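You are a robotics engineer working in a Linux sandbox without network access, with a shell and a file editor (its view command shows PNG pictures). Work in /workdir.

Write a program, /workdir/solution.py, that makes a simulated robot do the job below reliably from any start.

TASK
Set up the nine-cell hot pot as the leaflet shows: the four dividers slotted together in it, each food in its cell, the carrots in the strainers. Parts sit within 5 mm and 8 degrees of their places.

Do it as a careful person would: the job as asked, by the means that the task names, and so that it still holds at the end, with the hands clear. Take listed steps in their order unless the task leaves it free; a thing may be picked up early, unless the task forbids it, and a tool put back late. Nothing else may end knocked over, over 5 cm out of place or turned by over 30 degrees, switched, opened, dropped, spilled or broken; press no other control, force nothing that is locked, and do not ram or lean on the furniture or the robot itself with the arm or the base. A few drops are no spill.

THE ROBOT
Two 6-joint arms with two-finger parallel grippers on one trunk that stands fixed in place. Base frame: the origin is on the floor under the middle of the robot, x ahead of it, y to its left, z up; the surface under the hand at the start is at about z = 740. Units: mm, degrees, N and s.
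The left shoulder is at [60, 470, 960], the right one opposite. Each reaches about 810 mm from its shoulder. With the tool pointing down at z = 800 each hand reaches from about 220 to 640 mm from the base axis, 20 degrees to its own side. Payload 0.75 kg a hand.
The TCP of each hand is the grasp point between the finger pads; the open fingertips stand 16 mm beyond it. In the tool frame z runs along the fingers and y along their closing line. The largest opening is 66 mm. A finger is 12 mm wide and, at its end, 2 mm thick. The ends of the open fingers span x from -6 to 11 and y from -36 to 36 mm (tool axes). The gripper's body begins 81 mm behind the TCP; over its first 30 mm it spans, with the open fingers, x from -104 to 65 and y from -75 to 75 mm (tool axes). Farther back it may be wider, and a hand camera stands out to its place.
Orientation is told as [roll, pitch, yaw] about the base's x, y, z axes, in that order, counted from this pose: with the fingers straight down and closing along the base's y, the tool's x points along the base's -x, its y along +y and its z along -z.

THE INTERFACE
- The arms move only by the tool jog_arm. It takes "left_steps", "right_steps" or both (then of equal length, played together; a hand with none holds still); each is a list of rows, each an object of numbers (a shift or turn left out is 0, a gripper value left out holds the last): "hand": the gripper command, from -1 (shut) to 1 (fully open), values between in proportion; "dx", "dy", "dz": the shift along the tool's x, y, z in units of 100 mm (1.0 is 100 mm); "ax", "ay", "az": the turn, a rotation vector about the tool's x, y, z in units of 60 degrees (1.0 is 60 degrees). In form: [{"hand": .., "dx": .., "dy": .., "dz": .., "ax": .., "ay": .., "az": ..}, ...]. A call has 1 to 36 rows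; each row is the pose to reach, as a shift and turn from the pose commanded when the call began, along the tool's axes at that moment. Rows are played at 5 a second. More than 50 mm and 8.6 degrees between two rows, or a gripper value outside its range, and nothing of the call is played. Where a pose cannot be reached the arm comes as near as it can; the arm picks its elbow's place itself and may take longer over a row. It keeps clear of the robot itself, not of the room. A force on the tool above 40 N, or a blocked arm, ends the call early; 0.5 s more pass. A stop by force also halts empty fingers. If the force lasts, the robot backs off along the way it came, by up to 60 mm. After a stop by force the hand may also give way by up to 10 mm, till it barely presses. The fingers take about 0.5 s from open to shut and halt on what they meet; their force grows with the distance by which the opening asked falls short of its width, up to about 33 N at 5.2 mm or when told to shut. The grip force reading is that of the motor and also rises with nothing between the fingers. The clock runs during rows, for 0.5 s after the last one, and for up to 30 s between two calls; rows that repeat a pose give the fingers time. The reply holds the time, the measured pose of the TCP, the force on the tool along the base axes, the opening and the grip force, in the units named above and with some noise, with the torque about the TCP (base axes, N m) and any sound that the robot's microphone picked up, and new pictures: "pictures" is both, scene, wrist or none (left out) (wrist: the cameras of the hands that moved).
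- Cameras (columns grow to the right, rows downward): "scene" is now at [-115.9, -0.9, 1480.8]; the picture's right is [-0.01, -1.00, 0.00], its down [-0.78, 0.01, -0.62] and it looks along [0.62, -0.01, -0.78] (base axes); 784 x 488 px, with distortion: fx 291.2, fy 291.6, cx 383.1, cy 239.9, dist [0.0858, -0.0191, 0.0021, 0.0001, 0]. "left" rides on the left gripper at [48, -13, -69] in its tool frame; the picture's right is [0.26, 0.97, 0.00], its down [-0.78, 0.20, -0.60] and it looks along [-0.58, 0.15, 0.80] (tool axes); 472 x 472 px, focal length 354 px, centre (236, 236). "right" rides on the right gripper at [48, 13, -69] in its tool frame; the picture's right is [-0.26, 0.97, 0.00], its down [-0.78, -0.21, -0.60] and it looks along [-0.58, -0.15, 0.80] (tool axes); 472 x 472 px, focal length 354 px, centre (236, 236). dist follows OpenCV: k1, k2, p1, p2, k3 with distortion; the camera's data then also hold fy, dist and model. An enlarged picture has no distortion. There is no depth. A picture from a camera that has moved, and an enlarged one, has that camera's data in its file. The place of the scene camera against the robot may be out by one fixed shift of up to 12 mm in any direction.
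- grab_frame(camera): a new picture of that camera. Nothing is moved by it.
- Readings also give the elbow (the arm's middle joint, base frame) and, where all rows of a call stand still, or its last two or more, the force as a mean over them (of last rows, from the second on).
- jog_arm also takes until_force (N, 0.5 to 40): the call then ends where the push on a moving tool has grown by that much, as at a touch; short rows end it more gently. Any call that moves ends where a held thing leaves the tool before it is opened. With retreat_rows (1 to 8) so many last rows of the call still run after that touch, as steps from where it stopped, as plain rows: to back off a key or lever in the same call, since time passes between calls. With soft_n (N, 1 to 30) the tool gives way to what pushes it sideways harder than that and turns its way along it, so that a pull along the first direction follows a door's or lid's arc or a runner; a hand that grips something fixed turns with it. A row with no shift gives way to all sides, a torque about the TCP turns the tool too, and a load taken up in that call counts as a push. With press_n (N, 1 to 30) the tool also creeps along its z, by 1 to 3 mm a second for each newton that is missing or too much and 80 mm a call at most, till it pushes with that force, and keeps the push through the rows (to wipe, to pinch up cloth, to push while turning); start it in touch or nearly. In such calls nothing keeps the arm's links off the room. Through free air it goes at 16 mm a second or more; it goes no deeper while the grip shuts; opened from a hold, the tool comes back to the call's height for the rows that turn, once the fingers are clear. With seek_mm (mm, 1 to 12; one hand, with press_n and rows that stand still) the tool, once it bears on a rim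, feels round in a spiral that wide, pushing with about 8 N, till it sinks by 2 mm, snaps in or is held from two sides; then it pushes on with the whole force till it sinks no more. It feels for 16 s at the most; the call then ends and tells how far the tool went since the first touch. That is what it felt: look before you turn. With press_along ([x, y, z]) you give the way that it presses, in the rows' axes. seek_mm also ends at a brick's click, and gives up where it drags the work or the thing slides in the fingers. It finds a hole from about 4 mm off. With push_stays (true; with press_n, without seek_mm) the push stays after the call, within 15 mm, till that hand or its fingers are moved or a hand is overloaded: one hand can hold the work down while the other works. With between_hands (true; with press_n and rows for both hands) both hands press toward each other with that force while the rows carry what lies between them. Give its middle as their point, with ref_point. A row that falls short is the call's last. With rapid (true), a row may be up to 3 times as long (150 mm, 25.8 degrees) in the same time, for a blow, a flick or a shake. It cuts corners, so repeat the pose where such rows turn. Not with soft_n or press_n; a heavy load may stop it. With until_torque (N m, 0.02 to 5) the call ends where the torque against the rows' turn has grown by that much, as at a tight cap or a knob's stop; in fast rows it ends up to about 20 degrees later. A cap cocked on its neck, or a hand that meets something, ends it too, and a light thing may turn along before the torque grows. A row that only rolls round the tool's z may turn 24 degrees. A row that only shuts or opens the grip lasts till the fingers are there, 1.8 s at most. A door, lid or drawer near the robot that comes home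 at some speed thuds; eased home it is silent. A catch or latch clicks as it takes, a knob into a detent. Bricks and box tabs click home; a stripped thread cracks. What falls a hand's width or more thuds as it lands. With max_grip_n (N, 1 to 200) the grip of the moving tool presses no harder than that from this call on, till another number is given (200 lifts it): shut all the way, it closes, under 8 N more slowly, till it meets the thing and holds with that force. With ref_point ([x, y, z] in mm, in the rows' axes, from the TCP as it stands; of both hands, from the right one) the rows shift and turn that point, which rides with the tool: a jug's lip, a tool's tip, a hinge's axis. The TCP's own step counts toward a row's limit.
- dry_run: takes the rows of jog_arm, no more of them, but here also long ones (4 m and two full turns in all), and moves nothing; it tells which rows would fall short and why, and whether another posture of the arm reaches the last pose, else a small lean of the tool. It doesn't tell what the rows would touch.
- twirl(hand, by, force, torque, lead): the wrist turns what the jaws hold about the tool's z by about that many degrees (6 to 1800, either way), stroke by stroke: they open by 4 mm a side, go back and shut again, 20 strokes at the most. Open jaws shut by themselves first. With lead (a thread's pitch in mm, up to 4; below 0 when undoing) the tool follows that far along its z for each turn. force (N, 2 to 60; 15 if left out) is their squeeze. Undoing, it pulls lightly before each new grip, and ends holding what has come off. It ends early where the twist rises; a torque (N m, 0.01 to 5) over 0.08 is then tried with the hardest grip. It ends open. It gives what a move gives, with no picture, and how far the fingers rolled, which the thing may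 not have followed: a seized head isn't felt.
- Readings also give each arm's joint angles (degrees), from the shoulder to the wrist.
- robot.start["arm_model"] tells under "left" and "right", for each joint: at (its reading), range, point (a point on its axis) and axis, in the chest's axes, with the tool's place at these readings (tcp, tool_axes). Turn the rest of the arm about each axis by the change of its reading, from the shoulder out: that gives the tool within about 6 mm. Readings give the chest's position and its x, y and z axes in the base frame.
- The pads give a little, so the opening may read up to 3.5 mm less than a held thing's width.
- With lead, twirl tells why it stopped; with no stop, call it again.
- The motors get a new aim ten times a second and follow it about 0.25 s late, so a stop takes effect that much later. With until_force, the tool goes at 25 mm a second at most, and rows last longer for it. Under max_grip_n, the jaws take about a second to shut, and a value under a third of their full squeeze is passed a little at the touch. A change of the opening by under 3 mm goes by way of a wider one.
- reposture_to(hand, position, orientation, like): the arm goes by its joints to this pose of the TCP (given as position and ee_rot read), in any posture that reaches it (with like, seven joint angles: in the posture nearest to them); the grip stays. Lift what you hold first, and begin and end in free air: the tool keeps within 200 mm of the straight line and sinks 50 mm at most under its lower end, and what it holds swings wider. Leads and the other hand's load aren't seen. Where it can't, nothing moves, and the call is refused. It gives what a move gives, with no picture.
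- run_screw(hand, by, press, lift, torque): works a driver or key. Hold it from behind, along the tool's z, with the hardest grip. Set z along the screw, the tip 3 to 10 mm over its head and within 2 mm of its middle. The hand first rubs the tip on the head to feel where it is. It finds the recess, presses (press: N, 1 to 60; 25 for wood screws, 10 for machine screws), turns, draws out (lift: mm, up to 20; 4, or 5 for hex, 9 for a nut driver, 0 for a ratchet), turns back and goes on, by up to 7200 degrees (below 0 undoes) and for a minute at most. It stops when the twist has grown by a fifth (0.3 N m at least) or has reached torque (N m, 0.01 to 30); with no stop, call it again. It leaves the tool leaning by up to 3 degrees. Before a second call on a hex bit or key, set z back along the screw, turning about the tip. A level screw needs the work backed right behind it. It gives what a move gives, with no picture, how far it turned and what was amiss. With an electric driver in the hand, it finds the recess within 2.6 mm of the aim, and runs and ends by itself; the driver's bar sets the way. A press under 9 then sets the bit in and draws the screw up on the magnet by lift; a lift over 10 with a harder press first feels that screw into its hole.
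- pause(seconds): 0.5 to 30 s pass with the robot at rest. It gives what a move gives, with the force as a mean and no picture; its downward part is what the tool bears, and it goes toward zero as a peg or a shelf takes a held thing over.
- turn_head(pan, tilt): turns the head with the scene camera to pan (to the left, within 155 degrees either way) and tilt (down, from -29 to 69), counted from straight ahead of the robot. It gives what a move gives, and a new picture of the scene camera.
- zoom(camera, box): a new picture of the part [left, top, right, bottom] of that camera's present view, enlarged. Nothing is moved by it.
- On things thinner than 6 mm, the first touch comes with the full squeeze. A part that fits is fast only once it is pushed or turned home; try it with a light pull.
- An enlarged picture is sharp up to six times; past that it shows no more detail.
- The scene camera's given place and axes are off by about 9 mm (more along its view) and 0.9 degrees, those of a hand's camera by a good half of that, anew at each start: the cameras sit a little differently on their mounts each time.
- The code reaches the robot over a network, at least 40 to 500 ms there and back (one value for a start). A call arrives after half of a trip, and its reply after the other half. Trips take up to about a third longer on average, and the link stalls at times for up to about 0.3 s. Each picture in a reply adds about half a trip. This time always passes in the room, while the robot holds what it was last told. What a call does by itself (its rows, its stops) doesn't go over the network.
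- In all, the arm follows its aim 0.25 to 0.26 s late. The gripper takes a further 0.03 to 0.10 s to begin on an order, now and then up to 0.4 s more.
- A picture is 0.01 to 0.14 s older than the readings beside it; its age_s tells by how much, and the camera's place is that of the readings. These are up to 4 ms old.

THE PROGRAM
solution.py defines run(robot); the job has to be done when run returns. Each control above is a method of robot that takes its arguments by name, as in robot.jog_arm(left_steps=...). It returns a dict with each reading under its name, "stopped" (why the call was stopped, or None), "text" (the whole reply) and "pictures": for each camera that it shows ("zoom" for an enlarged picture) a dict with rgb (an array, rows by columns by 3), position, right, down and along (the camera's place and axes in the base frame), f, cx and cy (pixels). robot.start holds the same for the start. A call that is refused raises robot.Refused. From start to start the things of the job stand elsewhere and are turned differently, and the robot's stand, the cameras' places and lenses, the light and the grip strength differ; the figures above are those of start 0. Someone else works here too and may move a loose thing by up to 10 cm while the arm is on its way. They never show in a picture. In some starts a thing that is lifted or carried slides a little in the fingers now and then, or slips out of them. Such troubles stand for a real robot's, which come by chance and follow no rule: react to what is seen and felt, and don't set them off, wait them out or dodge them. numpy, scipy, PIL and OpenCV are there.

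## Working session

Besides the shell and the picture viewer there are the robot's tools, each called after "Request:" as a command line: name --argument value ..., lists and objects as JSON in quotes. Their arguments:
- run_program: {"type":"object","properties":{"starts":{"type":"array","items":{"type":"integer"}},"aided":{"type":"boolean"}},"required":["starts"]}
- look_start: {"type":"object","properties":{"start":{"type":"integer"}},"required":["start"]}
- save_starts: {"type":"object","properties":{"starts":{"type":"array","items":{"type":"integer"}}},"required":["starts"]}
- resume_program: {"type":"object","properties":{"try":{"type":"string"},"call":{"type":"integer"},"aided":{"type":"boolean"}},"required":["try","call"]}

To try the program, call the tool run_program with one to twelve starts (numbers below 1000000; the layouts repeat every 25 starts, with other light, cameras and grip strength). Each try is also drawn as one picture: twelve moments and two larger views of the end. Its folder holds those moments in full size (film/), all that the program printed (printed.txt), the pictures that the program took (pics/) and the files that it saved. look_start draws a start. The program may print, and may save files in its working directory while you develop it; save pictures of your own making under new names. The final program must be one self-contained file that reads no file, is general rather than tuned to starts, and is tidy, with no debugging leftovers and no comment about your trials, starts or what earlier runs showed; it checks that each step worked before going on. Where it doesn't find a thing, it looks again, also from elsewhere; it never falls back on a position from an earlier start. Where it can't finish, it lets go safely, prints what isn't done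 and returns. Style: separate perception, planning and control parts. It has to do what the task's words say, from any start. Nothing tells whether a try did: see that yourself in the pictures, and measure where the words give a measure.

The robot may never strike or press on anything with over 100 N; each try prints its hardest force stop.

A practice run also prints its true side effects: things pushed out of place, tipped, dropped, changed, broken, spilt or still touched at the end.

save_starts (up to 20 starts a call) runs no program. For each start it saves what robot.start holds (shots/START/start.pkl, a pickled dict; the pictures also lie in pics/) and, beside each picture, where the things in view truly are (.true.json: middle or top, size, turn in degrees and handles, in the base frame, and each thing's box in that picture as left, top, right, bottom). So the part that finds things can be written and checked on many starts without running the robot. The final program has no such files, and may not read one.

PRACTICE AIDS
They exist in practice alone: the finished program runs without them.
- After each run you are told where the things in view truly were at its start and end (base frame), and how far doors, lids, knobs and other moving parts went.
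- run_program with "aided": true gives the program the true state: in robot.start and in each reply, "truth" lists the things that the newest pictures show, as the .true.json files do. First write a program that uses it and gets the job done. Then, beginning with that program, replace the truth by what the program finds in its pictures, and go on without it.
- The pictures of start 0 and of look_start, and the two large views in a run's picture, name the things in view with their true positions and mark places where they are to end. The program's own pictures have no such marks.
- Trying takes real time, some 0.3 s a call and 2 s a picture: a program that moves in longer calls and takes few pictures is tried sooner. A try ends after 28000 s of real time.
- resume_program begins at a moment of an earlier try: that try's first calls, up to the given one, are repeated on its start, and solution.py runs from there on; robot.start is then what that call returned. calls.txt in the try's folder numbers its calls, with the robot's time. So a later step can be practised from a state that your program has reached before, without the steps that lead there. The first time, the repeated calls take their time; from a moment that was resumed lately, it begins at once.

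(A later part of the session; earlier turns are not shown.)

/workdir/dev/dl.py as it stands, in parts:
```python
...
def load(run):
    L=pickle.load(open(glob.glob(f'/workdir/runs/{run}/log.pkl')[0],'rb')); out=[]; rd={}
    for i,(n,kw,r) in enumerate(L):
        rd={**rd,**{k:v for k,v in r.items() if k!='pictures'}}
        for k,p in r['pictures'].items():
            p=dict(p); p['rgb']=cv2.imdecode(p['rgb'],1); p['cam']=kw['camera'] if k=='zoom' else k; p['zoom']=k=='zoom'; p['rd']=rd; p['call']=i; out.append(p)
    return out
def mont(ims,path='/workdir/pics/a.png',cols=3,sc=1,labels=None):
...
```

```bash
cd /workdir && for s in 22 23; do grep -v "standing" runs/024_start$s/notes.txt | cut -c1-190 | sed -n 10,60p; echo ....; done; grep -v standing runs/024_start22/notes.txt | cut -c1-160 | tail -25
```

```text
14 18/52 missing []
14 18/52 world 
      pot [560.5 22.8 740.0 -0.0 0.0 -0.3] inpot [0.0 0.0 0.0 0.0 0.0 0.0]
      tray [471.0 -262.8 740.0 0.0 0.0 -2.0]
      rack [518.4 288.0 740.0 0.0 0.0 10.4]
      lower divider [508.8 339.7 777.0 -0.0 0.0 10.4]
      lower divider [515.2 305.3 776.9 -0.0 0.0 10.4]
      upper divider [521.3 270.7 776.9 -0.0 0.0 10.4]
      upper divider [527.9 236.3 777.0 0.0 -0.0 10.4]
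      strainer [681.2 -336.5 740.0 0.0 0.0 -112.3]
      strainer [634.1 -200.8 740.0 0.0 0.0 -80.5]
      tofu [473.3 -191.7 743.5 0.0 0.0 -4.2]
      tofu [541.6 -265.4 743.5 0.0 0.0 3.7]
      corn [468.0 -333.8 743.5 0.0 0.0 -2.0]
      corn [402.3 -189.1 743.5 0.0 0.0 -2.0]
      soup [470.6 -262.7 743.5 0.0 0.0 -2.4]
      carrot [544.0 -194.3 743.5 0.0 0.0 -2.0]
      carrot [396.9 -331.1 743.5 0.0 0.0 -2.0]
      mushroom [539.1 -336.4 743.5 0.0 0.0 6.0]
      mushroom [399.8 -260.1 743.5 0.0 0.0 -8.0]
15 18/55 go left [432.7 230.3 910.0 0.0 0.0 18.3] off [0.7 -1.3 1.3] 0.11
16 19/56 bearings left Fit(q0.42 s122 n2.7) [6.9 -3.3 -1.2 -2.1 -2.6 -0.6]
17 19/58 go left [425.5 333.4 910.0 0.0 0.0 -41.7] off [0.2 -0.6 1.0] 0.17
18 19/59 bearings left Fit(q0.43 s133 n1.9) [1.0 -0.3 1.6 -0.4 0.8 0.3]
19 19/60 go left [493.5 388.4 910.0 0.0 0.0 -91.7] off [-0.2 0.2 1.0] 0.26
20 20/61 bearings left Fit(q0.43 s120 n2.6) [-1.6 2.4 0.1 -0.1 0.8 -0.6]
20 20/62 kind [508.8 339.7 777.0 -0.0 0.0 10.4] Fit(q0.44 s77 n0.5) Fit(q0.45 s77 n0.3) 0.49
20 20/62 kind [515.2 305.3 776.9 -0.0 0.0 10.4] Fit(q0.45 s86 n0.6) Fit(q0.45 s85 n1.0) -0.27
20 21/63 kind [521.3 270.7 776.9 -0.0 0.0 10.4] Fit(q0.42 s74 n0.4) Fit(q0.43 s74 n0.5) 1.73
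20 21/63 kind [527.9 236.3 777.0 0.0 -0.0 10.4] Fit(q0.46 s78 n0.6) Fit(q0.50 s79 n0.9) 3.37
21 21/66 go left [474.4 65.0 900.0 0.0 0.0 -41.8] off [-0.8 -0.3 0.6] 0.33
22 22/67 bearings left Fit(q0.25 s43 n3.8) [-5.6 3.1 -3.4 -0.9 -0.4 0.1]
23 22/70 go left [300.0 480.0 1000.0 0.0 0.0 -30.0] off [0.9 -0.4 1.0] 0.03
24 22/71 go right [364.7 -227.1 910.0 0.0 0.0 -3.3] off [0.8 -1.3 0.7] 0.27
25 23/73 bearings right Fit(q0.70 s224 n4.1) [-15.6 -6.5 1.2 1.6 2.1 -1.7]
26 23/75 go right [401.0 -350.5 910.0 0.0 0.0 66.7] off [0.8 0.4 -1.1] 0.34
27 23/76 bearings right Fit(q0.68 s235 n1.4) [0.5 2.1 0.9 -0.4 -0.4 -0.1]
28 23/78 go right [454.3 -40.2 900.0 0.0 -5.0 44.6] off [-2.1 -0.6 0.4] 0.13
29 23/78 bearings right Fit(q0.65 s102 n1.4) [-0.5 -2.2 -2.0 0.0 0.3 -0.1]
30 23/81 go right [300.0 -480.0 1000.0 0.0 0.0 30.0] off [-0.6 0.3 -0.1] 0.31
31 23/83 go left [490.0 138.7 845.0 -0.0 0.0 -0.3] off [-0.3 0.3 -0.3] 0.39
32 24/84 bearings left Fit(q0.28 s24 n1.5) [0.6 -0.1 1.5 -0.2 0.4 0.0]
32 24/84 TROUBLE the pot is not where it was
33 24/87 go left [300.0 480.0 1000.0 0.0 0.0 -30.0] off [-1.3 -0.0 0.3] 0.29
34 24/88 vessel pot Fit(q0.71 s136 n0.0) [0.0 -0.0 0.0 0.0 -0.0 -0.0]
35 24/89 vessel tray Fit(q0.74 s236 n0.0) [0.0 -0.0 0.0 0.0 0.0 0.0]
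36 25/91 vessel rack Fit(q0.75 s226 n0.1) [-0.2 0.0 0.0 0.0 0.0 -0.0]
37 25/92 missing []
37 25/92 world 
      pot [560.5 22.8 740.0 -0.0 0.0 -0.3] inpot [0.0 0.0 0.0 0.0 0.0 0.0]
      tray [471.0 -262.9 740.0 0.0 0.0 -2.0]
....
14 19/56 missing []
14 19/56 world 
      pot [564.9 40.8 740.0 -0.0 0.0 6.3] inpot [0.0 0.0 0.0 0.0 0.0 0.0]
      tray [503.3 -254.9 740.0 0.0 0.0 6.3]
      rack [503.5 320.5 740.0 0.0 0.0 -7.1]
      lower divider [510.2 372.4 776.9 -0.0 0.1 -7.2]
      lower divider [505.9 337.6 777.0 0.1 0.1 -7.2]
      upper divider [501.5 302.9 776.9 0.0 0.1 -7.2]
      upper divider [497.2 268.1 777.0 0.0 0.1 -7.2]
      strainer [670.5 -178.2 740.0 0.0 0.0 -93.9]
      strainer [701.4 -270.3 740.0 0.0 0.0 -105.4]
      tofu [495.3 -184.2 743.5 0.0 0.0 4.1]
      tofu [573.5 -247.1 743.5 0.0 0.0 12.4]
      corn [510.7 -325.6 743.5 0.0 0.0 6.3]
      corn [424.7 -191.9 743.5 0.0 0.0 6.3]
      soup [503.0 -254.8 743.5 0.0 0.0 6.1]
      carrot [565.8 -176.3 743.5 0.0 0.0 6.3]
      carrot [440.0 -333.2 743.5 0.0 0.0 6.3]
      mushroom [581.4 -317.9 743.5 0.0 0.0 14.3]
      mushroom [432.5 -262.6 743.5 0.0 0.0 0.4]
15 19/58 go left [419.8 262.0 910.0 0.0 0.0 21.4] off [0.0 0.4 0.1] 0.48
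16 19/59 bearings left Fit(q0.56 s141 n5.6) [16.3 -14.3 0.2 -4.4 -1.7 0.0]
17 19/61 go left [411.0 363.7 910.0 0.0 0.0 -38.6] off [0.2 0.0 -0.1] 0.34
18 20/62 bearings left Fit(q0.47 s158 n1.9) [2.9 -1.8 2.8 -0.4 0.2 0.1]
19 20/63 go left [477.1 419.2 910.0 0.0 0.0 -88.6] off [-0.7 0.1 0.7] 0.26
20 20/64 bearings left Fit(q0.44 s116 n2.1) [-0.2 -0.0 -1.0 0.4 0.9 0.1]
20 20/64 kind [510.2 372.4 776.9 -0.0 0.1 -7.2] Fit(q0.09 s15 n1.5) Fit(q0.11 s17 n3.0) 2.03
20 21/65 kind [505.9 337.6 777.0 0.1 0.1 -7.2] Fit(q0.74 s126 n0.3) Fit(q0.68 s112 n0.2) -12.42
20 21/65 kind [501.5 302.9 776.9 0.0 0.1 -7.2] Fit(q0.66 s123 n0.3) Fit(q0.73 s131 n0.2) 9.49
20 21/65 kind [497.2 268.1 777.0 0.0 0.1 -7.2] Fit(q0.74 s132 n0.5) Fit(q0.68 s116 n0.5) -14.16
21 21/67 go left [480.5 83.6 900.0 0.0 0.0 -40.4] off [-1.1 0.2 1.1] 0.07
22 21/69 bearings left Fit(q0.21 s39 n1.4) [-1.1 2.3 -0.9 -0.1 -0.2 0.0]
23 21/71 go left [300.0 480.0 1000.0 0.0 0.0 -30.0] off [0.5 -0.2 0.4] 0.18
24 21/73 go right [402.3 -218.5 910.0 0.0 0.0 -4.1] off [0.2 0.0 0.4] 0.10
25 22/74 bearings right Fit(q0.74 s225 n2.2) [3.5 8.0 -0.4 -0.5 2.4 2.1]
26 23/76 go right [434.6 -337.5 910.0 0.0 0.0 65.9] off [-0.0 -1.0 -0.5] 0.37
27 23/78 bearings right Fit(q0.67 s212 n1.4) [-0.0 -0.9 1.7 -0.4 -0.4 -0.1]
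28 23/79 go right [446.7 -34.4 900.0 0.0 -10.0 45.3] off [0.2 0.4 1.7] 0.25
29 23/80 bearings right Fit(q0.60 s96 n1.0) [0.5 1.4 -1.3 -0.0 0.1 0.1]
30 23/82 go right [300.0 -480.0 1000.0 0.0 0.0 30.0] off [-0.8 0.1 -0.1] 0.30
31 23/85 go left [481.5 147.8 845.0 -0.0 0.0 6.3] off [-0.7 0.0 -0.1] 0.42
32 23/86 bearings left Fit(q0.10 s7 n2.0) [2.0 -0.2 2.5 0.0 0.4 0.1]
32 23/86 TROUBLE the pot is not where it was
33 23/89 go left [300.0 480.0 1000.0 0.0 0.0 -30.0] off [1.9 -0.8 2.4] 0.57
34 23/90 vessel pot Fit(q0.69 s131 n0.0) [-0.1 0.0 0.0 -0.0 -0.0 -0.0]
35 24/91 vessel tray Fit(q0.75 s236 n0.0) [0.0 -0.0 0.0 0.0 0.0 -0.0]
36 24/93 vessel rack Fit(q0.63 s190 n0.0) [0.1 0.0 0.0 0.0 0.0 -0.0]
37 25/95 missing []
37 25/95 world 
      pot [564.8 40.8 740.0 -0.0 0.0 6.3] inpot [0.0 0.0 0.0 0.0 0.0 0.0]
      tray [503.4 -254.9 740.0 0.0 0.0 6.3]
....
68 33/140 go left [300.0 480.0 1000.0 0.0 0.0 -30.0] off [-0.8 -0.5 -1.3] 0.19
69 34/140 vessel pot Fit(q0.71 s137 n0.0) [0.0 0.0 0.0 0.0 -0.0 -0.0]
70 34/142 vessel tray Fit(q0.75 s237 n0.0) [-0.0 0.0 0.0 0.0 0.0 0.0]
71 34/143 vessel rack Fit(q0.75 s227 n0.0) [-0.0 0.0 0.0 0.0 0.0 -0.0]
72 35/145 missing []
72 35/145 world 
      pot [560.5 22.8 740.0 0.0 0.0 -0.3] inpot [0.0 0.0 0.0 0.0 0.0 0.0]
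      tray [471.0 -262.9 740.0 0.0 0.0 -2.0]
      rack [518.0 288.0 740.0 0.0 0.0 10.4]
      lower divider [515.2 305.3 776.8 -0.0 0.0 10.4]
      lower divider [508.7 339.6 777.1 -0.0 0.1 10.4]
      upper divider [521.4 270.8 777.0 0.1 0.1 10.4]
      upper divider [527.9 236.3 777.0 -0.0 -0.0 10.4]
      strainer [681.3 -336.5 740.0 0.0 0.0 -112.5]
      strainer [634.1 -200.8 740.0 0.0 0.0 -80.5]
      tofu [473.3 -191.7 743.5 0.0 0.0 -4.3]
      tofu [541.6 -265.4 743.5 0.0 0.0 3.7]
      corn [468.0 -333.8 743.5 0.0 0.0 -2.0]
      corn [402.4 -189.2 743.5 0.0 0.0 -2.0]
      soup [470.6 -262.7 743.5 0.0 0.0 -2.3]
      carrot [544.0 -194.3 743.5 0.0 0.0 -2.0]
      carrot [396.9 -331.1 743.5 0.0 0.0 -2.0]
      mushroom [539.2 -336.5 743.5 0.0 0.0 5.9]
      mushroom [399.8 -260.2 743.5 0.0 0.0 -8.0]
72 35/145 no move the lower divider at cell (+0.5, +0)
```

```bash
cd /workdir && cat dev/replay.py dev/rp.py dev/dl.py dev/log.py dev/note.py; cat src/e_fit.py src/g_calibration.py
```

```text
"""replay.py RUN [first last]: replays a try's log; draws the fits made at these calls."""
from hv import *
class End(Exception): pass
class Replay:
    Refused=KeyError
    def __init__(s,run):
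        s.L=pickle.load(open(f'/workdir/runs/{run}/log.pkl','rb')); s.i=0; s.start=s.get(0); s.last=s.start
    def get(s,i):
        r=dict(s.L[i][2]); r['pictures']={k:dict(p,rgb=cv2.imdecode(p['rgb'],1)) for k,p in r['pictures'].items()}; DEV['n']=i; return r
    def __getattr__(s,n):
        def f(**kw):
            if s.i+1>=len(s.L): raise End
            if n=='jog_arm' and s.L[s.i+1][0]!=n: print('   (extra jog)'); return s.last
            acc={}
            while True:
                s.i+=1
                if s.i>=len(s.L) or s.i>DEV.get('last',1e9): raise End
                r=s.get(s.i); acc.update(r)
                if s.L[s.i][0]=='jog_arm': s.last=r
                if s.L[s.i][0]==n: return acc
                print('   (skipped',s.i,s.L[s.i][0],')')
        return f
if __name__=='__main__':
    run=sys.argv[1]; want=list(map(int,sys.argv[2:])); ims=[]; lab=[]; _fs=fit_shape; import lib
    def fs(views,shape,guess,spread,boxes=(),effort=1):
        f=_fs(views,shape,guess,spread,boxes,effort)
        if DEV['n'] in want:
            for v in views: ims.append(draw(v,shape,f.pose,boxes=boxes,S=1.5,gamma=.7)); lab.append('%d %s'%(DEV['n'],lib._fmt(f)))
        return f
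    lib.fit_shape=fs; DEV['last']=max(want or [1e9]); DEV['echo']=not want
    try: lib.run(Replay(run))
    except (End,Trouble) as e: print('end',e)
    if ims: mont(ims,cols=min(len(ims),2),labels=lab)
"""rp.py RUN last: echo the notes of a replay up to a call"""
from replay import *
import lib
DEV['last']=int(sys.argv[2])
try: lib.run(Replay(sys.argv[1]))
except (End,Trouble) as e: print('end',e)
import pickle,sys,glob,os,numpy as np,cv2
np.set_printoptions(precision=2,suppress=True,linewidth=190)
def load(run):
    L=pickle.load(open(glob.glob(f'/workdir/runs/{run}/log.pkl')[0],'rb')); out=[]; rd={}
    for i,(n,kw,r) in enumerate(L):
        rd={**rd,**{k:v for k,v in r.items() if k!='pictures'}}
        for k,p in r['pictures'].items():
            p=dict(p); p['rgb']=cv2.imdecode(p['rgb'],1); p['cam']=kw['camera'] if k=='zoom' else k; p['zoom']=k=='zoom'; p['rd']=rd; p['call']=i; out.append(p)
    return out
def mont(ims,path='/workdir/pics/a.png',cols=3,sc=1,labels=None):
    ims=[cv2.resize(i,None,fx=sc,fy=sc,interpolation=cv2.INTER_AREA if sc<1 else cv2.INTER_CUBIC) for i in ims]
    w=max(i.shape[1] for i in ims); h=max(i.shape[0] for i in ims); W=np.zeros((h*((len(ims)+cols-1)//cols),w*cols,3),np.uint8)
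    for k,i in enumerate(ims):
        i=np.ascontiguousarray(i)
        if labels is not None: cv2.putText(i,str(labels[k]),(3,13),0,.45,(255,255,0),1)
        W[h*(k//cols):h*(k//cols)+i.shape[0],w*(k%cols):w*(k%cols)+i.shape[1]]=i
    cv2.imwrite(path,W[...,::-1])


import pickle, time, traceback
np.set_printoptions(precision=2, suppress=True, linewidth=170)
class Log:
    def __init__(s,robot):
        s._r=robot; s.start=robot.start; s.Refused=robot.Refused; s.log=[('start',{},s.strip(robot.start))]
    def strip(s,r):
        r=dict(r); r['pictures']={k:{a:(b if a!='rgb' else cv2.imencode('.png',b)[1]) for a,b in v.items()} for k,v in r.get('pictures',{}).items()}; return r
    def __getattr__(s,n):
        def f(**kw):
            r=getattr(s._r,n)(**kw); s.log.append((n,kw,s.strip(r))); DEV['n']=len(s.log)-1
            if r.get('truth'): DEV['truth']=r['truth']
            return r
        return f
    def save(s): pickle.dump(s.log,open('log.pkl','wb'))
_run=run
def run(robot):
    robot=Log(robot)
    try: _run(robot)
    except Exception: print(traceback.format_exc())
    finally: robot.save(); open('notes.txt','w').write('\n'.join(DEV['notes']))


import time
DEV=dict(t0=time.time(),n=0,notes=[],echo=False)
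def _fmt(a):
    f=lambda v:'['+' '.join('%.1f'%x for x in v)+']'
    if isinstance(a,Fit): return 'Fit(q%.2f s%.0f n%.1f)'%(a.quality,a.support,np.linalg.norm(a.state))
    if isinstance(a,World): return ''.join('\n      %s %s'%(t.kind,_fmt(t.pose))+(' inpot '+_fmt(inverse(a.pot.pose)@t.pose) if a.pot.covers(t.position,120) else '') for t in a.standing())
    if isinstance(a,np.ndarray):
        if a.shape==(4,4): return f(np.r_[a[:3,3],Rotation.from_matrix(a[:3,:3]@(TOOL_DOWN if a[2,2]<0 else np.eye(3))).as_euler('xyz',degrees=True)])
        if a.shape==(6,): return f(np.r_[a[:3],a[3:]/DEG])
        return f(a.ravel())
    if isinstance(a,(float,np.floating)): return '%.2f'%a
    return str(a)
def note(*a):
    s='%d %.0f/%.0f '%(DEV['n'],time.process_time(),time.time()-DEV['t0'])+' '.join(map(_fmt,a)); DEV['notes'].append(s)
    if DEV['echo']: print(s)


# ======================================================================================
# Perception: fitting shapes to pictures
# ======================================================================================


def hidden(points, eye, boxes):
    """Which points lie behind one of the (pose, half sizes) boxes, seen from the eye."""
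    rays = points.reshape(-1, 3) - eye
    length, rays = np.linalg.norm(rays, axis=1), unit(rays)
    result = np.zeros(len(rays), bool)
    for place, half in boxes:
        to_box = place[:3, 3] - eye
        near = np.flatnonzero(to_box @ to_box - (rays @ to_box) ** 2 < half @ half)
        middle, local = to_box @ place[:3, :3], rays[near] @ place[:3, :3] + 1e-9
        a, b = (middle - half) / local, (middle + half) / local
        enter = np.maximum(np.minimum(a, b).max(axis=1), 0.0)
        result[near] |= np.minimum(np.maximum(a, b).min(axis=1), length[near]) > enter + 0.5
    return result.reshape(points.shape[:-1])


class View:
    """A picture, the pose of its camera (right, down, along) and the pixels that the robot hides."""

    CHANNELS = np.array([[0.33, 0.34, 0.33], [1.0, -1.0, 0.0], [0.0, 1.0, -1.0]], np.float32)

    def __init__(self, picture):
        self.rgb = np.ascontiguousarray(picture["rgb"], np.uint8)
        self.channels = cv2.GaussianBlur(self.rgb.astype(np.float32) @ self.CHANNELS.T, (0, 0), 0.6)
        axes = np.stack([picture["right"], picture["down"], picture["along"]], axis=1)
        self.told = pose(picture["position"], Rotation.from_matrix(axes).as_matrix())
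        self.pose = self.told
        self.focal, self.centre = picture["f"], np.array([picture["cx"], picture["cy"]]) - 0.5
        self.size = np.array(self.rgb.shape[1::-1])
        self.blocked = np.zeros(self.rgb.shape[:2], np.uint8)

    @property
    def eye(self):
        return self.pose[:3, 3]

    def depth(self, points):
        return (points - self.eye) @ self.pose[:3, 2]

    def project(self, points):
        local = (points - self.eye) @ self.pose[:3, :3]
        return self.centre + self.focal * local[..., :2] / np.maximum(local[..., 2:], 3.0)

    def on_level(self, pixels, z):
        """Where the rays through the pixels meet the height z."""
        flat = (np.asarray(pixels, float) - self.centre) / self.focal
        rays = flat @ self.pose[:3, :2].T + self.pose[:3, 2]
        return self.eye + rays * (z - self.eye[2]) / np.minimum(rays[..., 2:], -1e-3)

    def outline(self, points):
        return cv2.convexHull(np.clip(np.round(self.project(points)), -9000, 9000).astype(np.int32))

    def block(self, points, margin):
        hull = self.outline(points)
        cv2.fillConvexPoly(self.blocked, hull, 1)
        cv2.polylines(self.blocked, [hull], True, 1, max(1, int(2 * margin)))

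    def shows(self, pixels):
        inside = np.all((pixels > 2) & (pixels < self.size - 3), axis=-1)
        index = np.clip(np.round(pixels), 0, self.size - 1).astype(int)
        return inside & (self.blocked[index[..., 1], index[..., 0]] == 0)

    def sample(self, pixels, image=None):
        """The channels (or another image of this view) at pixels of any array shape."""
        image = self.channels if image is None else image
        grid = np.asarray(pixels, np.float32).reshape(len(pixels), -1, 2)
        values = cv2.remap(image, grid, None, cv2.INTER_LINEAR, borderMode=cv2.BORDER_REPLICATE)
        return values.reshape(pixels.shape[:-1] + image.shape[2:])


class Probe:
    """The picture's edges found across each visible piece of a shape at a guessed pose."""

    CANDIDATES = 10
    HALF_CONTRAST = 2.5
    STEP = 0.5

    def __init__(self, view, shape, place, spread, boxes):
        self.view = view
        ends, weight = shape.seen_from(carry(inverse(place), view.eye))
        world = carry(place, ends)
        along = np.linspace(0.1, 0.9, 7)[:, None]
        points = world[:, :1] + along * (world[:, 1:] - world[:, :1])
        pixels = view.project(points)
        length = np.linalg.norm(pixels[:, -1] - pixels[:, 0], axis=1)
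        keep = view.shows(pixels).all(axis=1) & (view.depth(points).min(axis=1) > 20) & (length > 1.5)
        keep[keep] = ~hidden(points[keep, ::3], view.eye, list(boxes) + shape.boxes_at(place)).any(axis=1)
        self.ends, pixels = ends[keep], pixels[keep]
        self.weight = weight[keep] * np.clip(length[keep] / 8, 0.3, 1)
        self.middle = view.project(world[keep].mean(axis=1))
        tangent = unit(pixels[:, -1] - pixels[:, 0])
        self.normal = np.stack([-tangent[:, 1], tangent[:, 0]], axis=1)
        self.blur = np.hypot(0.7, 0.3 * view.focal / view.depth(points[keep, 3]))
        self.slope = (self.offsets(np.array([nudged(place, 1e-3 * column) for column in spread.T])) / 1e-3).T
        self.reach = np.minimum(3 * np.linalg.norm(self.slope, axis=1) + 3 * self.blur + 1, 130)
        if len(self.ends):
            self.search(pixels)

    def search(self, pixels):
        count = max(int(self.reach.max() / self.STEP) + 3, self.CANDIDATES)
        steps = np.arange(-count, count + 1) * self.STEP
        across = pixels[:, None] + steps[None, :, None, None] * self.normal[:, None, None]
        profile = self.view.sample(across).mean(axis=2)
        rise = np.linalg.norm(np.gradient(profile, self.STEP, axis=1), axis=2)
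        before, after = np.roll(rise, 1, axis=1), np.roll(rise, -1, axis=1)
        valid = (rise > before) & (rise >= after) & self.view.shows(across[:, :, 3])
        valid &= np.abs(steps) <= self.reach[:, None]
        crest = np.maximum(rise - 0.7 * ndimage.grey_opening(rise, size=(1, 13)) - 0.4, 0)
        strength = valid * crest / (crest + self.HALF_CONTRAST)
        nearness = 1 - 0.3 * (steps / self.reach[:, None]) ** 2
        best = np.argsort(-strength * nearness, axis=1)[:, :self.CANDIDATES]
        exact = steps + self.STEP * 0.5 * (before - after) / np.minimum(before - 2 * rise + after, -1e-6)
        self.found = np.take_along_axis(np.where(valid, exact, 0), best, axis=1).astype(np.float32)
        self.strength = np.take_along_axis(strength, best, axis=1).astype(np.float32)

    def offsets(self, places):
        """How far across its search line each piece lies, for each of many poses."""
        world = self.ends.reshape(-1, 3) @ places[:, :3, :3].transpose(0, 2, 1) + places[:, None, :3, 3]
        pixels = self.view.project(world).reshape(len(places), -1, 2, 2)
        start, run = pixels[:, :, 0] - self.middle, pixels[:, :, 1] - pixels[:, :, 0]
        crossing = self.normal[:, 0] * run[..., 1] - self.normal[:, 1] * run[..., 0]
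        return (start[..., 0] * run[..., 1] - start[..., 1] * run[..., 0]) / np.minimum(crossing, -0.3)

    def match(self, places, slack):
        """For each pose and piece: the way to the best edge, its support and the tolerance used."""
        tolerance = np.hypot(self.blur, slack * self.reach).astype(np.float32)
        misses = self.found - self.offsets(places).astype(np.float32)[..., None]
        support = self.strength / (1 + 0.25 * (misses / tolerance[:, None]) ** 2) ** 2
        best = support.argmax(axis=2)[..., None]
        return (np.take_along_axis(misses, best, axis=2)[..., 0],
                np.take_along_axis(support, best, axis=2)[..., 0] * self.weight, tolerance)


class Fit:
    """A fitted pose; information is about twists along its own axes, from the pictures alone."""

    def __init__(self, place, support=0.0, amount=0.0, information=np.zeros((6, 6)), state=np.zeros(1)):
        self.pose, self.support, self.amount = place, support, amount
        self.information, self.state = information, state
        self.quality = support / max(amount, 1e-6)
        self.score = support - 0.25 * amount - 0.2 * state @ state

    def good(self, quality=0.42, support=6.0):
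        return self.quality > quality and self.support > support


def spread_of(shift, degrees):
    """Standard deviations of a twist as the columns of a matrix; a zero holds that direction."""
    sizes = np.r_[np.broadcast_to(shift, 3), np.broadcast_to(degrees, 3) * DEG]
    return np.diag(sizes)[:, sizes > 0]


def spread_about(pivot, place, spread):
    """A spread along the axes of the pose pivot, told along the axes of place."""
    seen = inverse(place) @ pivot
    rotation = seen[:3, :3]
    return np.block([[rotation, np.cross(np.eye(3), seen[:3, 3]) @ rotation], [0 * rotation, rotation]]) @ spread


class Fitter:
    """Finds the pose near a guess at which a shape's edges lie on edges of the views."""

    def __init__(self, views, shape, guess, spread, boxes=()):
        self.views, self.shape, self.guess, self.spread, self.boxes = views, shape, guess, spread, boxes
        self.random = np.random.default_rng(0)

    def poses(self, states):
        twists = states @ self.spread.T
        steps = np.tile(np.eye(4), (len(states), 1, 1))
        steps[:, :3, :3], steps[:, :3, 3] = Rotation.from_rotvec(twists[:, 3:]).as_matrix(), twists[:, :3]
        return self.guess @ steps

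    def descend(self, state, scale, count, slacks):
        """Lets many starts around a state slide onto the nearest edges; best first."""
        place = self.poses(state[None])[0]
        probes = [Probe(view, self.shape, place, self.spread * scale, self.boxes) for view in self.views]
        probes = [probe for probe in probes if len(probe.ends)]
        if not probes:
            return [Fit(place, state=state)]
        slope = np.concatenate([probe.slope for probe in probes]) / scale
        states = state + scale * self.random.normal(size=(count, len(state))) * np.linspace(0, 1.4, count)[:, None] ** 0.5
        for slack in slacks:
            places = self.poses(states)
            matches = [probe.match(places, slack) for probe in probes]
            miss, support, tolerance = (np.concatenate(part, axis=-1) for part in zip(*matches))
            weighted = (support / tolerance**2)[:, None] * slope.T
            stiffness = weighted @ slope
            pull = weighted @ miss[..., None] - states[..., None]
            states = states + np.linalg.solve(stiffness + np.eye(len(state)), pull)[..., 0]
        amount = sum(probe.weight.sum() for probe in probes)
        unmix, total, places = np.linalg.pinv(self.spread), support.sum(axis=1), self.poses(states)
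        fits = []
        for k in np.argsort(0.2 * np.sum(states**2, axis=1) - total):
            if all(np.abs(slope @ (states[k] - fit.state)).max() > 2.5 for fit in fits):
                fits.append(Fit(places[k], total[k], amount, unmix.T @ stiffness[k] @ unmix, states[k]))
            if len(fits) == 4:
                break
        return fits

    def polish(self, state):
        return self.descend(state, 0.01, 1, (0.2, 0, 0, 0))[0]

    def best(self, effort=1):
        state = np.zeros(self.spread.shape[1])
        slacks = (0.15, 0.15, 0.1, 0.07, 0.05, 0.03, 0.02, 0.01)
        fits = self.descend(state, 1.0, 40 * effort, slacks)
        for scale, kept in ((0.6, 4), (0.35, 3), (0.12, 2))[0 if effort > 1 else 1:]:
            found = [fit for start in fits[:kept] for fit in self.descend(start.state, scale, 12 * effort, slacks)[:2]]
            fits = sorted((self.polish(fit.state) for fit in found), key=lambda fit: -fit.score)
        return self.polish(fits[0].state)


def fit_shape(views, shape, guess, spread, boxes=(), effort=1):
    return Fitter(views, shape, guess, spread, boxes).best(effort)


# ======================================================================================
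# Perception: where the cameras and the hands truly are
# ======================================================================================

SCENE_CAMERA_SPREAD = spread_of((7, 7, 13), 0.65)


def find_mount(view, reading, opening):
    """The pose of a hand's camera in the tool's frame, from how it sees its fingers."""
    view.pose = inverse(reading) @ view.told
    spread = spread_about(view.pose, np.eye(4), spread_of((3.5, 3.5, 8), 0.3))
    fit = fit_shape([view], fingers_shape(opening), np.eye(4), spread, effort=6)
    return inverse(fit.pose) @ view.pose, fit


def levelling(camera, seen):
    """The likeliest error of the camera's pose, given that the thing seen stands flat on the table."""
    def flaws(state):
        place = nudged(camera, SCENE_CAMERA_SPREAD @ state) @ inverse(camera) @ seen
        return np.array([place[2, 3] - TABLE, place[0, 2], place[1, 2]])

    state = np.zeros(6)
    for _ in range(3):
        slope = np.array([flaws(state + 1e-3 * step) - flaws(state) for step in np.eye(6)]).T / 1e-3
        state = state - np.linalg.pinv(slope) @ flaws(state)
    return nudged(np.eye(4), SCENE_CAMERA_SPREAD @ state)


class Calibration:
    """Maps an arm's readings to its true pose: joint offsets, and small twists at base and tool."""

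    SPREAD = np.repeat([2.2 * DEG, 12, 0.6 * DEG, 0.4, 0.3 * DEG], [6, 3, 3, 3, 3])
    LOCAL = spread_of(0.7, 0.25) ** 2
    PIVOT = np.array([400.0, 0.0, 800.0])

    def __init__(self, chain):
        self.chain = chain
        self.values, self.covariance = np.zeros(18), np.diag(self.SPREAD**2)
        self.leftover, self.leftover_at = np.zeros(6), np.eye(4)
        side = np.sign(chain.shoulder[1])
        usual = [tool_pose((x, side * y, 850), 0) for x, y in ((300, 0), (300, 300), (450, 100), (550, 300))]
        self.sightings = [(place, place, spread_of(9, 10) ** 2) for place in usual]
        self.solve()

    def ends(self):
        base = pose(self.PIVOT + self.values[6:9], turn(self.values[9:12])) @ pose(-self.PIVOT)
        return base, nudged(np.eye(4), self.values[12:])

    def modelled(self, reading):
        base, tool = self.ends()
        return base @ self.chain.tool(self.chain.joints(reading) + self.values[:6]) @ tool

    def local(self, place):
        """What the model missed at the newest sighting; it fades with the distance from there."""
        distance, angle = gap(place, self.leftover_at)
        return self.leftover * np.exp(-(distance / 130) ** 2 - (angle / (35 * DEG)) ** 2)

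    def true_pose(self, reading):
        place = self.modelled(reading)
        return nudged(place, self.local(place))

    def reading_for(self, place):
        base, tool = self.ends()
        bare = inverse(base) @ nudged(place, -self.local(place)) @ inverse(tool)
        return self.chain.tool(self.chain.joints(bare) - self.values[:6])

    def slope(self, reading):
        tool, points, axes = self.chain.frames(self.chain.joints(reading) + self.values[:6])
        shifts = np.r_[np.cross(axes, tool[:3, 3] - points), np.eye(3), np.cross(np.eye(3), tool[:3, 3] - self.PIVOT)]
        turns = np.r_[axes, np.zeros((3, 3)), np.eye(3)]
        return np.r_[np.c_[shifts @ tool[:3, :3], turns @ tool[:3, :3]], np.eye(6)].T

    def spread(self, reading):
        slope = self.slope(reading)
        return np.linalg.cholesky(slope @ self.covariance @ slope.T + 2 * self.LOCAL)

    def solve(self):
        for rounds in range(4):
            stiffness, pull = np.diag(self.SPREAD**-2), -self.values / self.SPREAD**2
            for reading, seen, noise in self.sightings:
                miss, slope = twist_between(self.modelled(reading), seen), self.slope(reading)
                weight = np.linalg.inv(noise + self.LOCAL)
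                weight /= 1 + (rounds > 0) * miss @ weight @ miss / 20
                stiffness += slope.T @ weight @ slope
                pull += slope.T @ weight @ miss
            self.covariance = np.linalg.inv(stiffness)
            self.values += self.covariance @ pull

    def learn(self, reading, seen, information):
        noise = np.linalg.inv(information + np.linalg.inv(spread_of(30, 20) ** 2))
        self.sightings.append((reading, seen, noise))
        self.solve()
        self.leftover_at = self.modelled(reading)
        self.leftover = self.LOCAL @ np.linalg.solve(self.LOCAL + noise, twist_between(self.leftover_at, seen))
```

```bash
cd /workdir/dev && cat hv.py | head -40; python - <<'E'
from dl import *
ims=[];lab=[]
for s in (22,23):
    P=[p for p in load(f'024_start{s}') if p['call'] in (4,16,18,20,22,32)]
    ims+=[p['rgb'] for p in P]; lab+=[f"{s}:{p['call']}" for p in P]
mont(ims,cols=3,labels=lab)
E
```

```text
from gen import *
FG,MOUNTS=pickle.load(open('/workdir/dev/mounts.pkl','rb'))
def fingers(o):
    return [np.array([(x,sy*(o/2+y),16-h) for h in(0,20,40,55) for x in(-1.7-.35*h,8.1+.21*h) for y in(.1*h,2+.44*h)]) for sy in(-1,1)]
def hview(p,run):
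    v=View(p)
    if p['cam']!='scene':
        M,Mt=MOUNTS[run,p['cam']]; v.tool=v.told@inverse(M); v.pose=v.tool@Mt
        for f in fingers(p['rd'][p['cam']+'_gripper_width']): v.block(carry(v.tool,f),4)
    return v
def hspread(v,g,a,b):
    # spread of twist in object frame g caused by tool error
    T=inverse(g)@(v.tool if hasattr(v,'tool') else v.pose); R=T[:3,:3]; p=T[:3,3]; K=np.cross(np.eye(3),p)
    return np.block([[R,K@R],[np.zeros((3,3)),R]])@spread_of(a,b)
KIND={'square pot':'pot','strainer':'strainer','tofu cube':'tofu','soup base block':'soup','corn round':'corn','carrot round':'carrot','shiitake mushroom':'mushroom'}
def tscene(truth,kinds=None):
    L=[]
    for t in truth:
        if t['name']=='slotted divider': k='lower divider' if t['tilt']<90 else 'upper divider'; p=flat_pose(*t['centre'],t['yaw']*DEG)
        elif t['name'] in KIND:
            k=KIND[t['name']]; p=flat_pose(*t['centre'][:2],min(t['foot_top_z'][0],743.5),(t['yaw']+90*(k=='pot'))*DEG)
            if k=='strainer': p=p@pose((-2.5,0,0))
        else: continue
        if kinds is None or k in kinds: L.append((k,p))
    return L
```

View /workdir/pics/a.png

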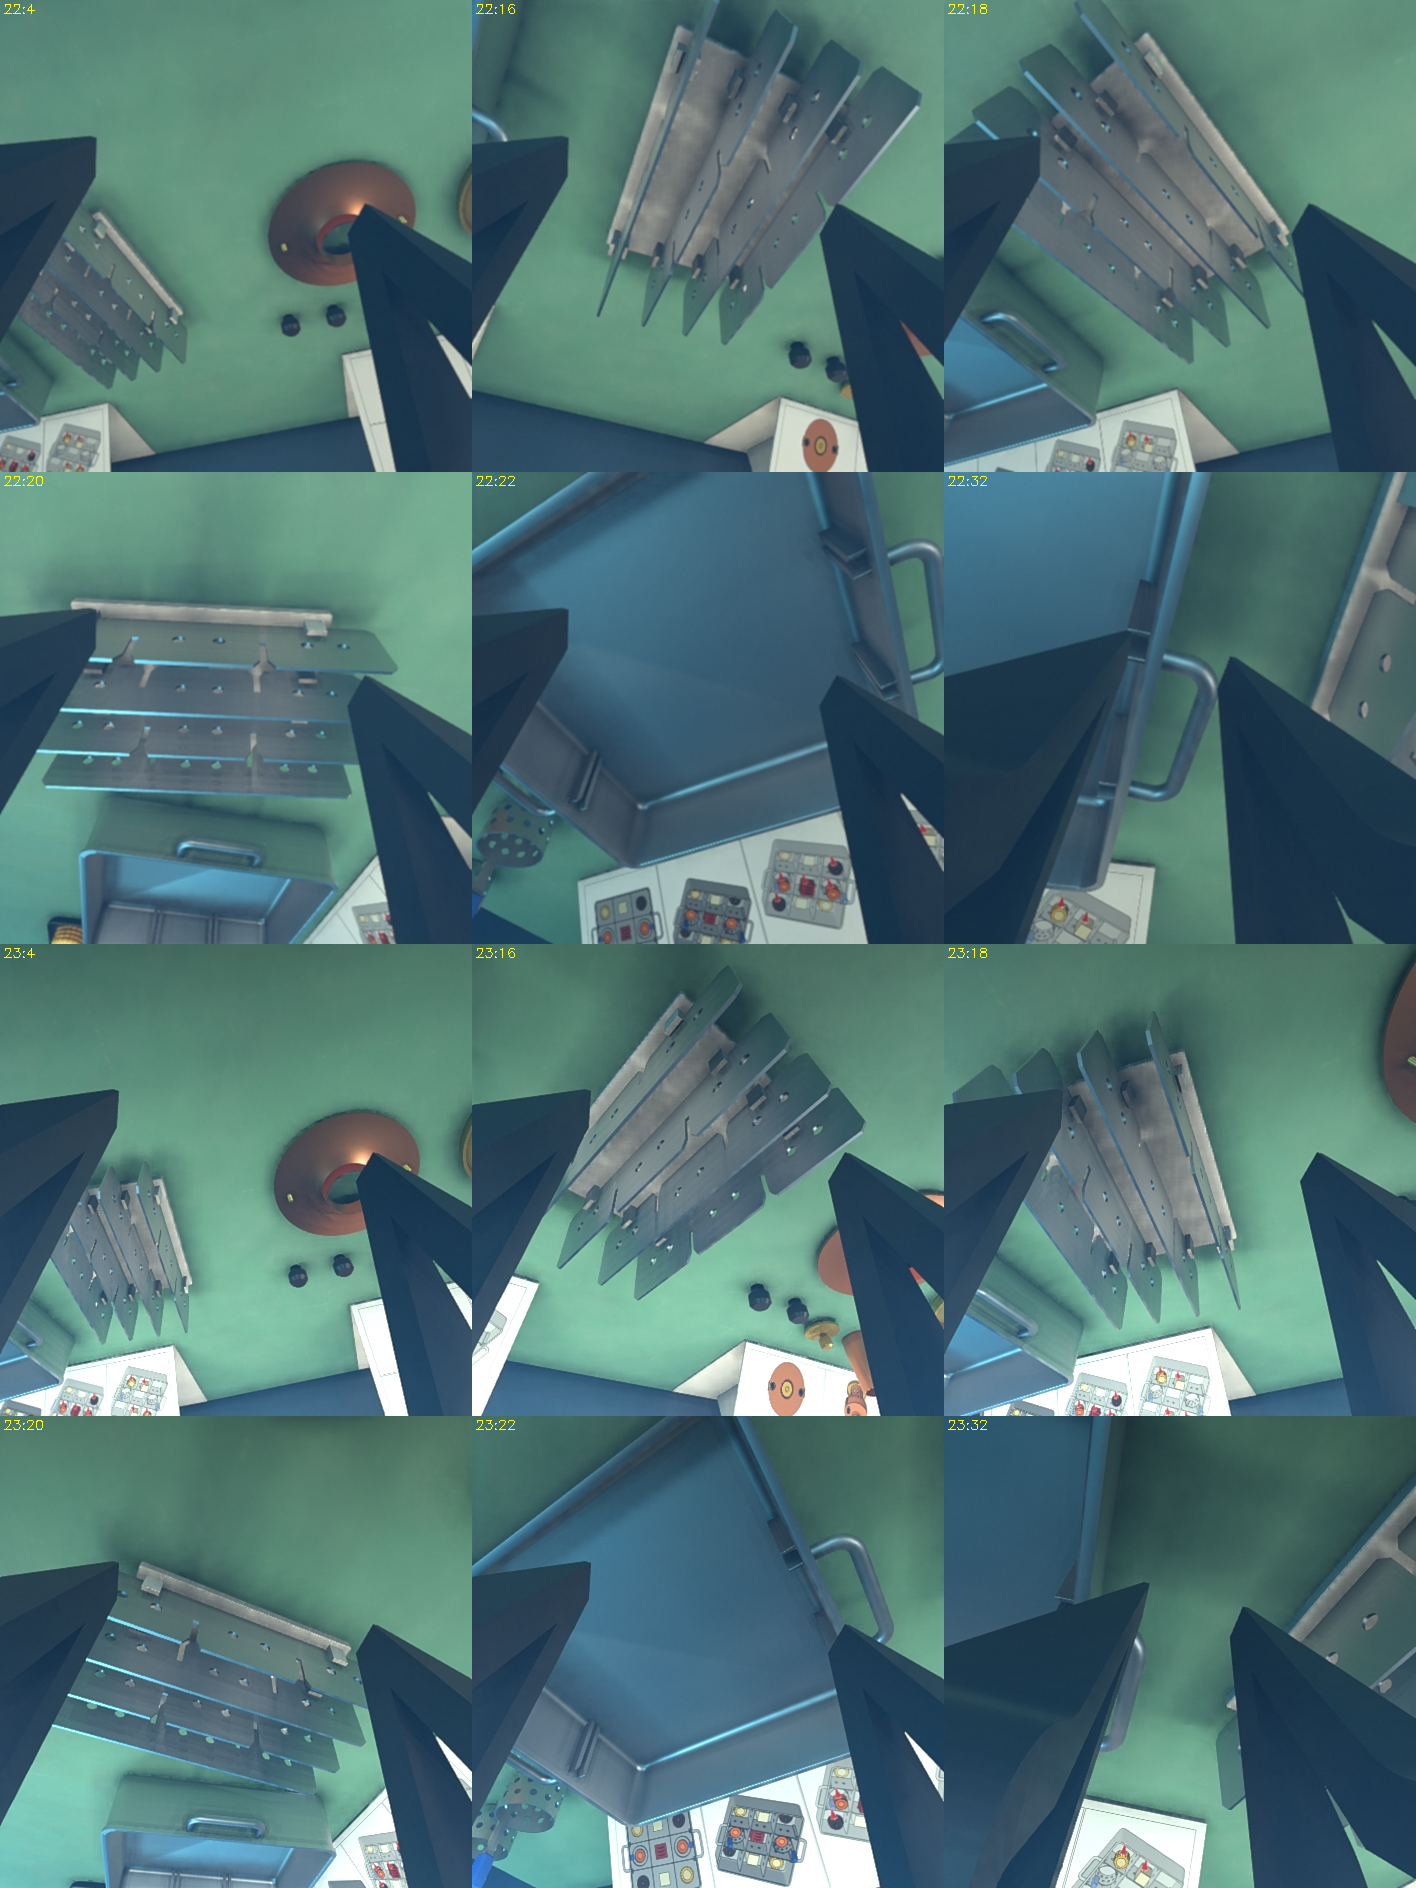

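```bash
cd /workdir/dev && cat gen.py | head -30; cat lib.py | head -5; cat ../build.py; python replay.py 024_start22 4 16 18 20 22 | tail -3
```

```text
# general bundle: groups of (views, shape builder per view) sharing one pose
from lib import *
def gbundle(build,G,groups,keys,its=5,slack=.1,gs=1.0,reach=.1,quiet=False):
    # group: dict(views=[...], guess, spread, state); build(G,view)->Shape
    for it in range(its):
        H=np.eye(len(keys))/gs**2; b=np.zeros(len(keys)); keep=[]; tot=am=0
        for g in groups:
            p=nudged(g['guess'],g['spread']@g['state']); n=len(g['state']); A=np.eye(n); B=np.zeros((n,len(keys))); c=-g['state'].copy()
            for v in g['views']:
                S=build(G,v); pr=Probe(v,S,p,g['spread']*reach,getattr(v,'boxes',()))
                if not len(pr.ends): continue
                eye=carry(inverse(p),v.eye); E=S.seen_from(eye)[0]
                idx=np.abs(pr.ends.reshape(-1,1,6)-E.reshape(1,-1,6)).sum(2).argmin(1)
                m,s,t=pr.match(p[None],slack); w=s[0]/t**2; m=m[0]; o=pr.offsets(p[None])[0]; Jg=[]; tot+=pr.match(p[None],0)[1].sum(); am+=pr.weight.sum()
                for k in keys:
                    E2=build({**G,k:G[k]+1e-4},v).seen_from(eye)[0]; pr.ends=E2[idx] if len(E2)==len(E) else E[idx]; Jg.append((pr.offsets(p[None])[0]-o)/1e-4)
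                Jg=np.array(Jg).reshape(len(keys),len(m)).T; Jp=pr.slope/reach
                A+=(Jp.T*w)@Jp; B+=(Jp.T*w)@Jg; c+=Jp.T@(w*m); H+=(Jg.T*w)@Jg; b+=Jg.T@(w*m)
            A=np.linalg.inv(A); H-=B.T@A@B; b-=B.T@A@c; keep.append((g,A,B,c))
        d=np.linalg.solve(H,b) if keys else np.zeros(0)
        for k,x in zip(keys,d): G[k]+=float(x)
        for g,A,B,c in keep: g['state']=g['state']+A@(c-B@d); g['pose']=nudged(g['guess'],g['spread']@g['state'])
    if not quiet:
        sd=np.sqrt(np.diag(np.linalg.inv(H))) if keys else []
        print('q %.3f'%(tot/am),','.join('%s=%.2f'%(k,G[k]) for k in G),'| weak:',[(k,round(s,1)) for k,s in zip(keys,sd) if s>.3])
import glob,sys,time
sys.path.insert(0,'/workdir/dev')
for _f in sorted(glob.glob('/workdir/src/*.py')): exec(compile(open(_f).read(),_f,'exec'))
exec(open('/workdir/dev/note.py').read()); DEV['echo']=True
from dl import *
import glob,sys,re
src=''.join(open(f).read() for f in sorted(glob.glob('/workdir/src/*.py')))
if 'final' in sys.argv:
    src=re.sub(r'(?m)^ *for [^\n]*:\n( *)note\([^\n]*\n(?!\1)','',src)
    src=re.sub(r'(?m)^ *note\(.*\n','',src)
else:
    src+=open('/workdir/dev/note.py').read()+''.join(open(f).read() for f in sys.argv[1:])+open('/workdir/dev/log.py').read()
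compile(src,'solution.py','exec'); open('/workdir/solution.py','w').write(src); print(len(src.splitlines()),'lines')
end 
```

View /workdir/pics/a.png

```text
read_image /workdir/pics/a.png failed: ret.returncode=1, ret.stderr=b'convert: the picture is 1416x10620 pixels; each side may be at most 4096\n'
```

```bash
cd /workdir/dev && sed -i "s/if DEV\['n'\] in want:/if DEV['n'] in want and len(views)==1:/" replay.py && python replay.py 024_start22 4 16 18 20 22 | tail -3
```

```text
end 
```

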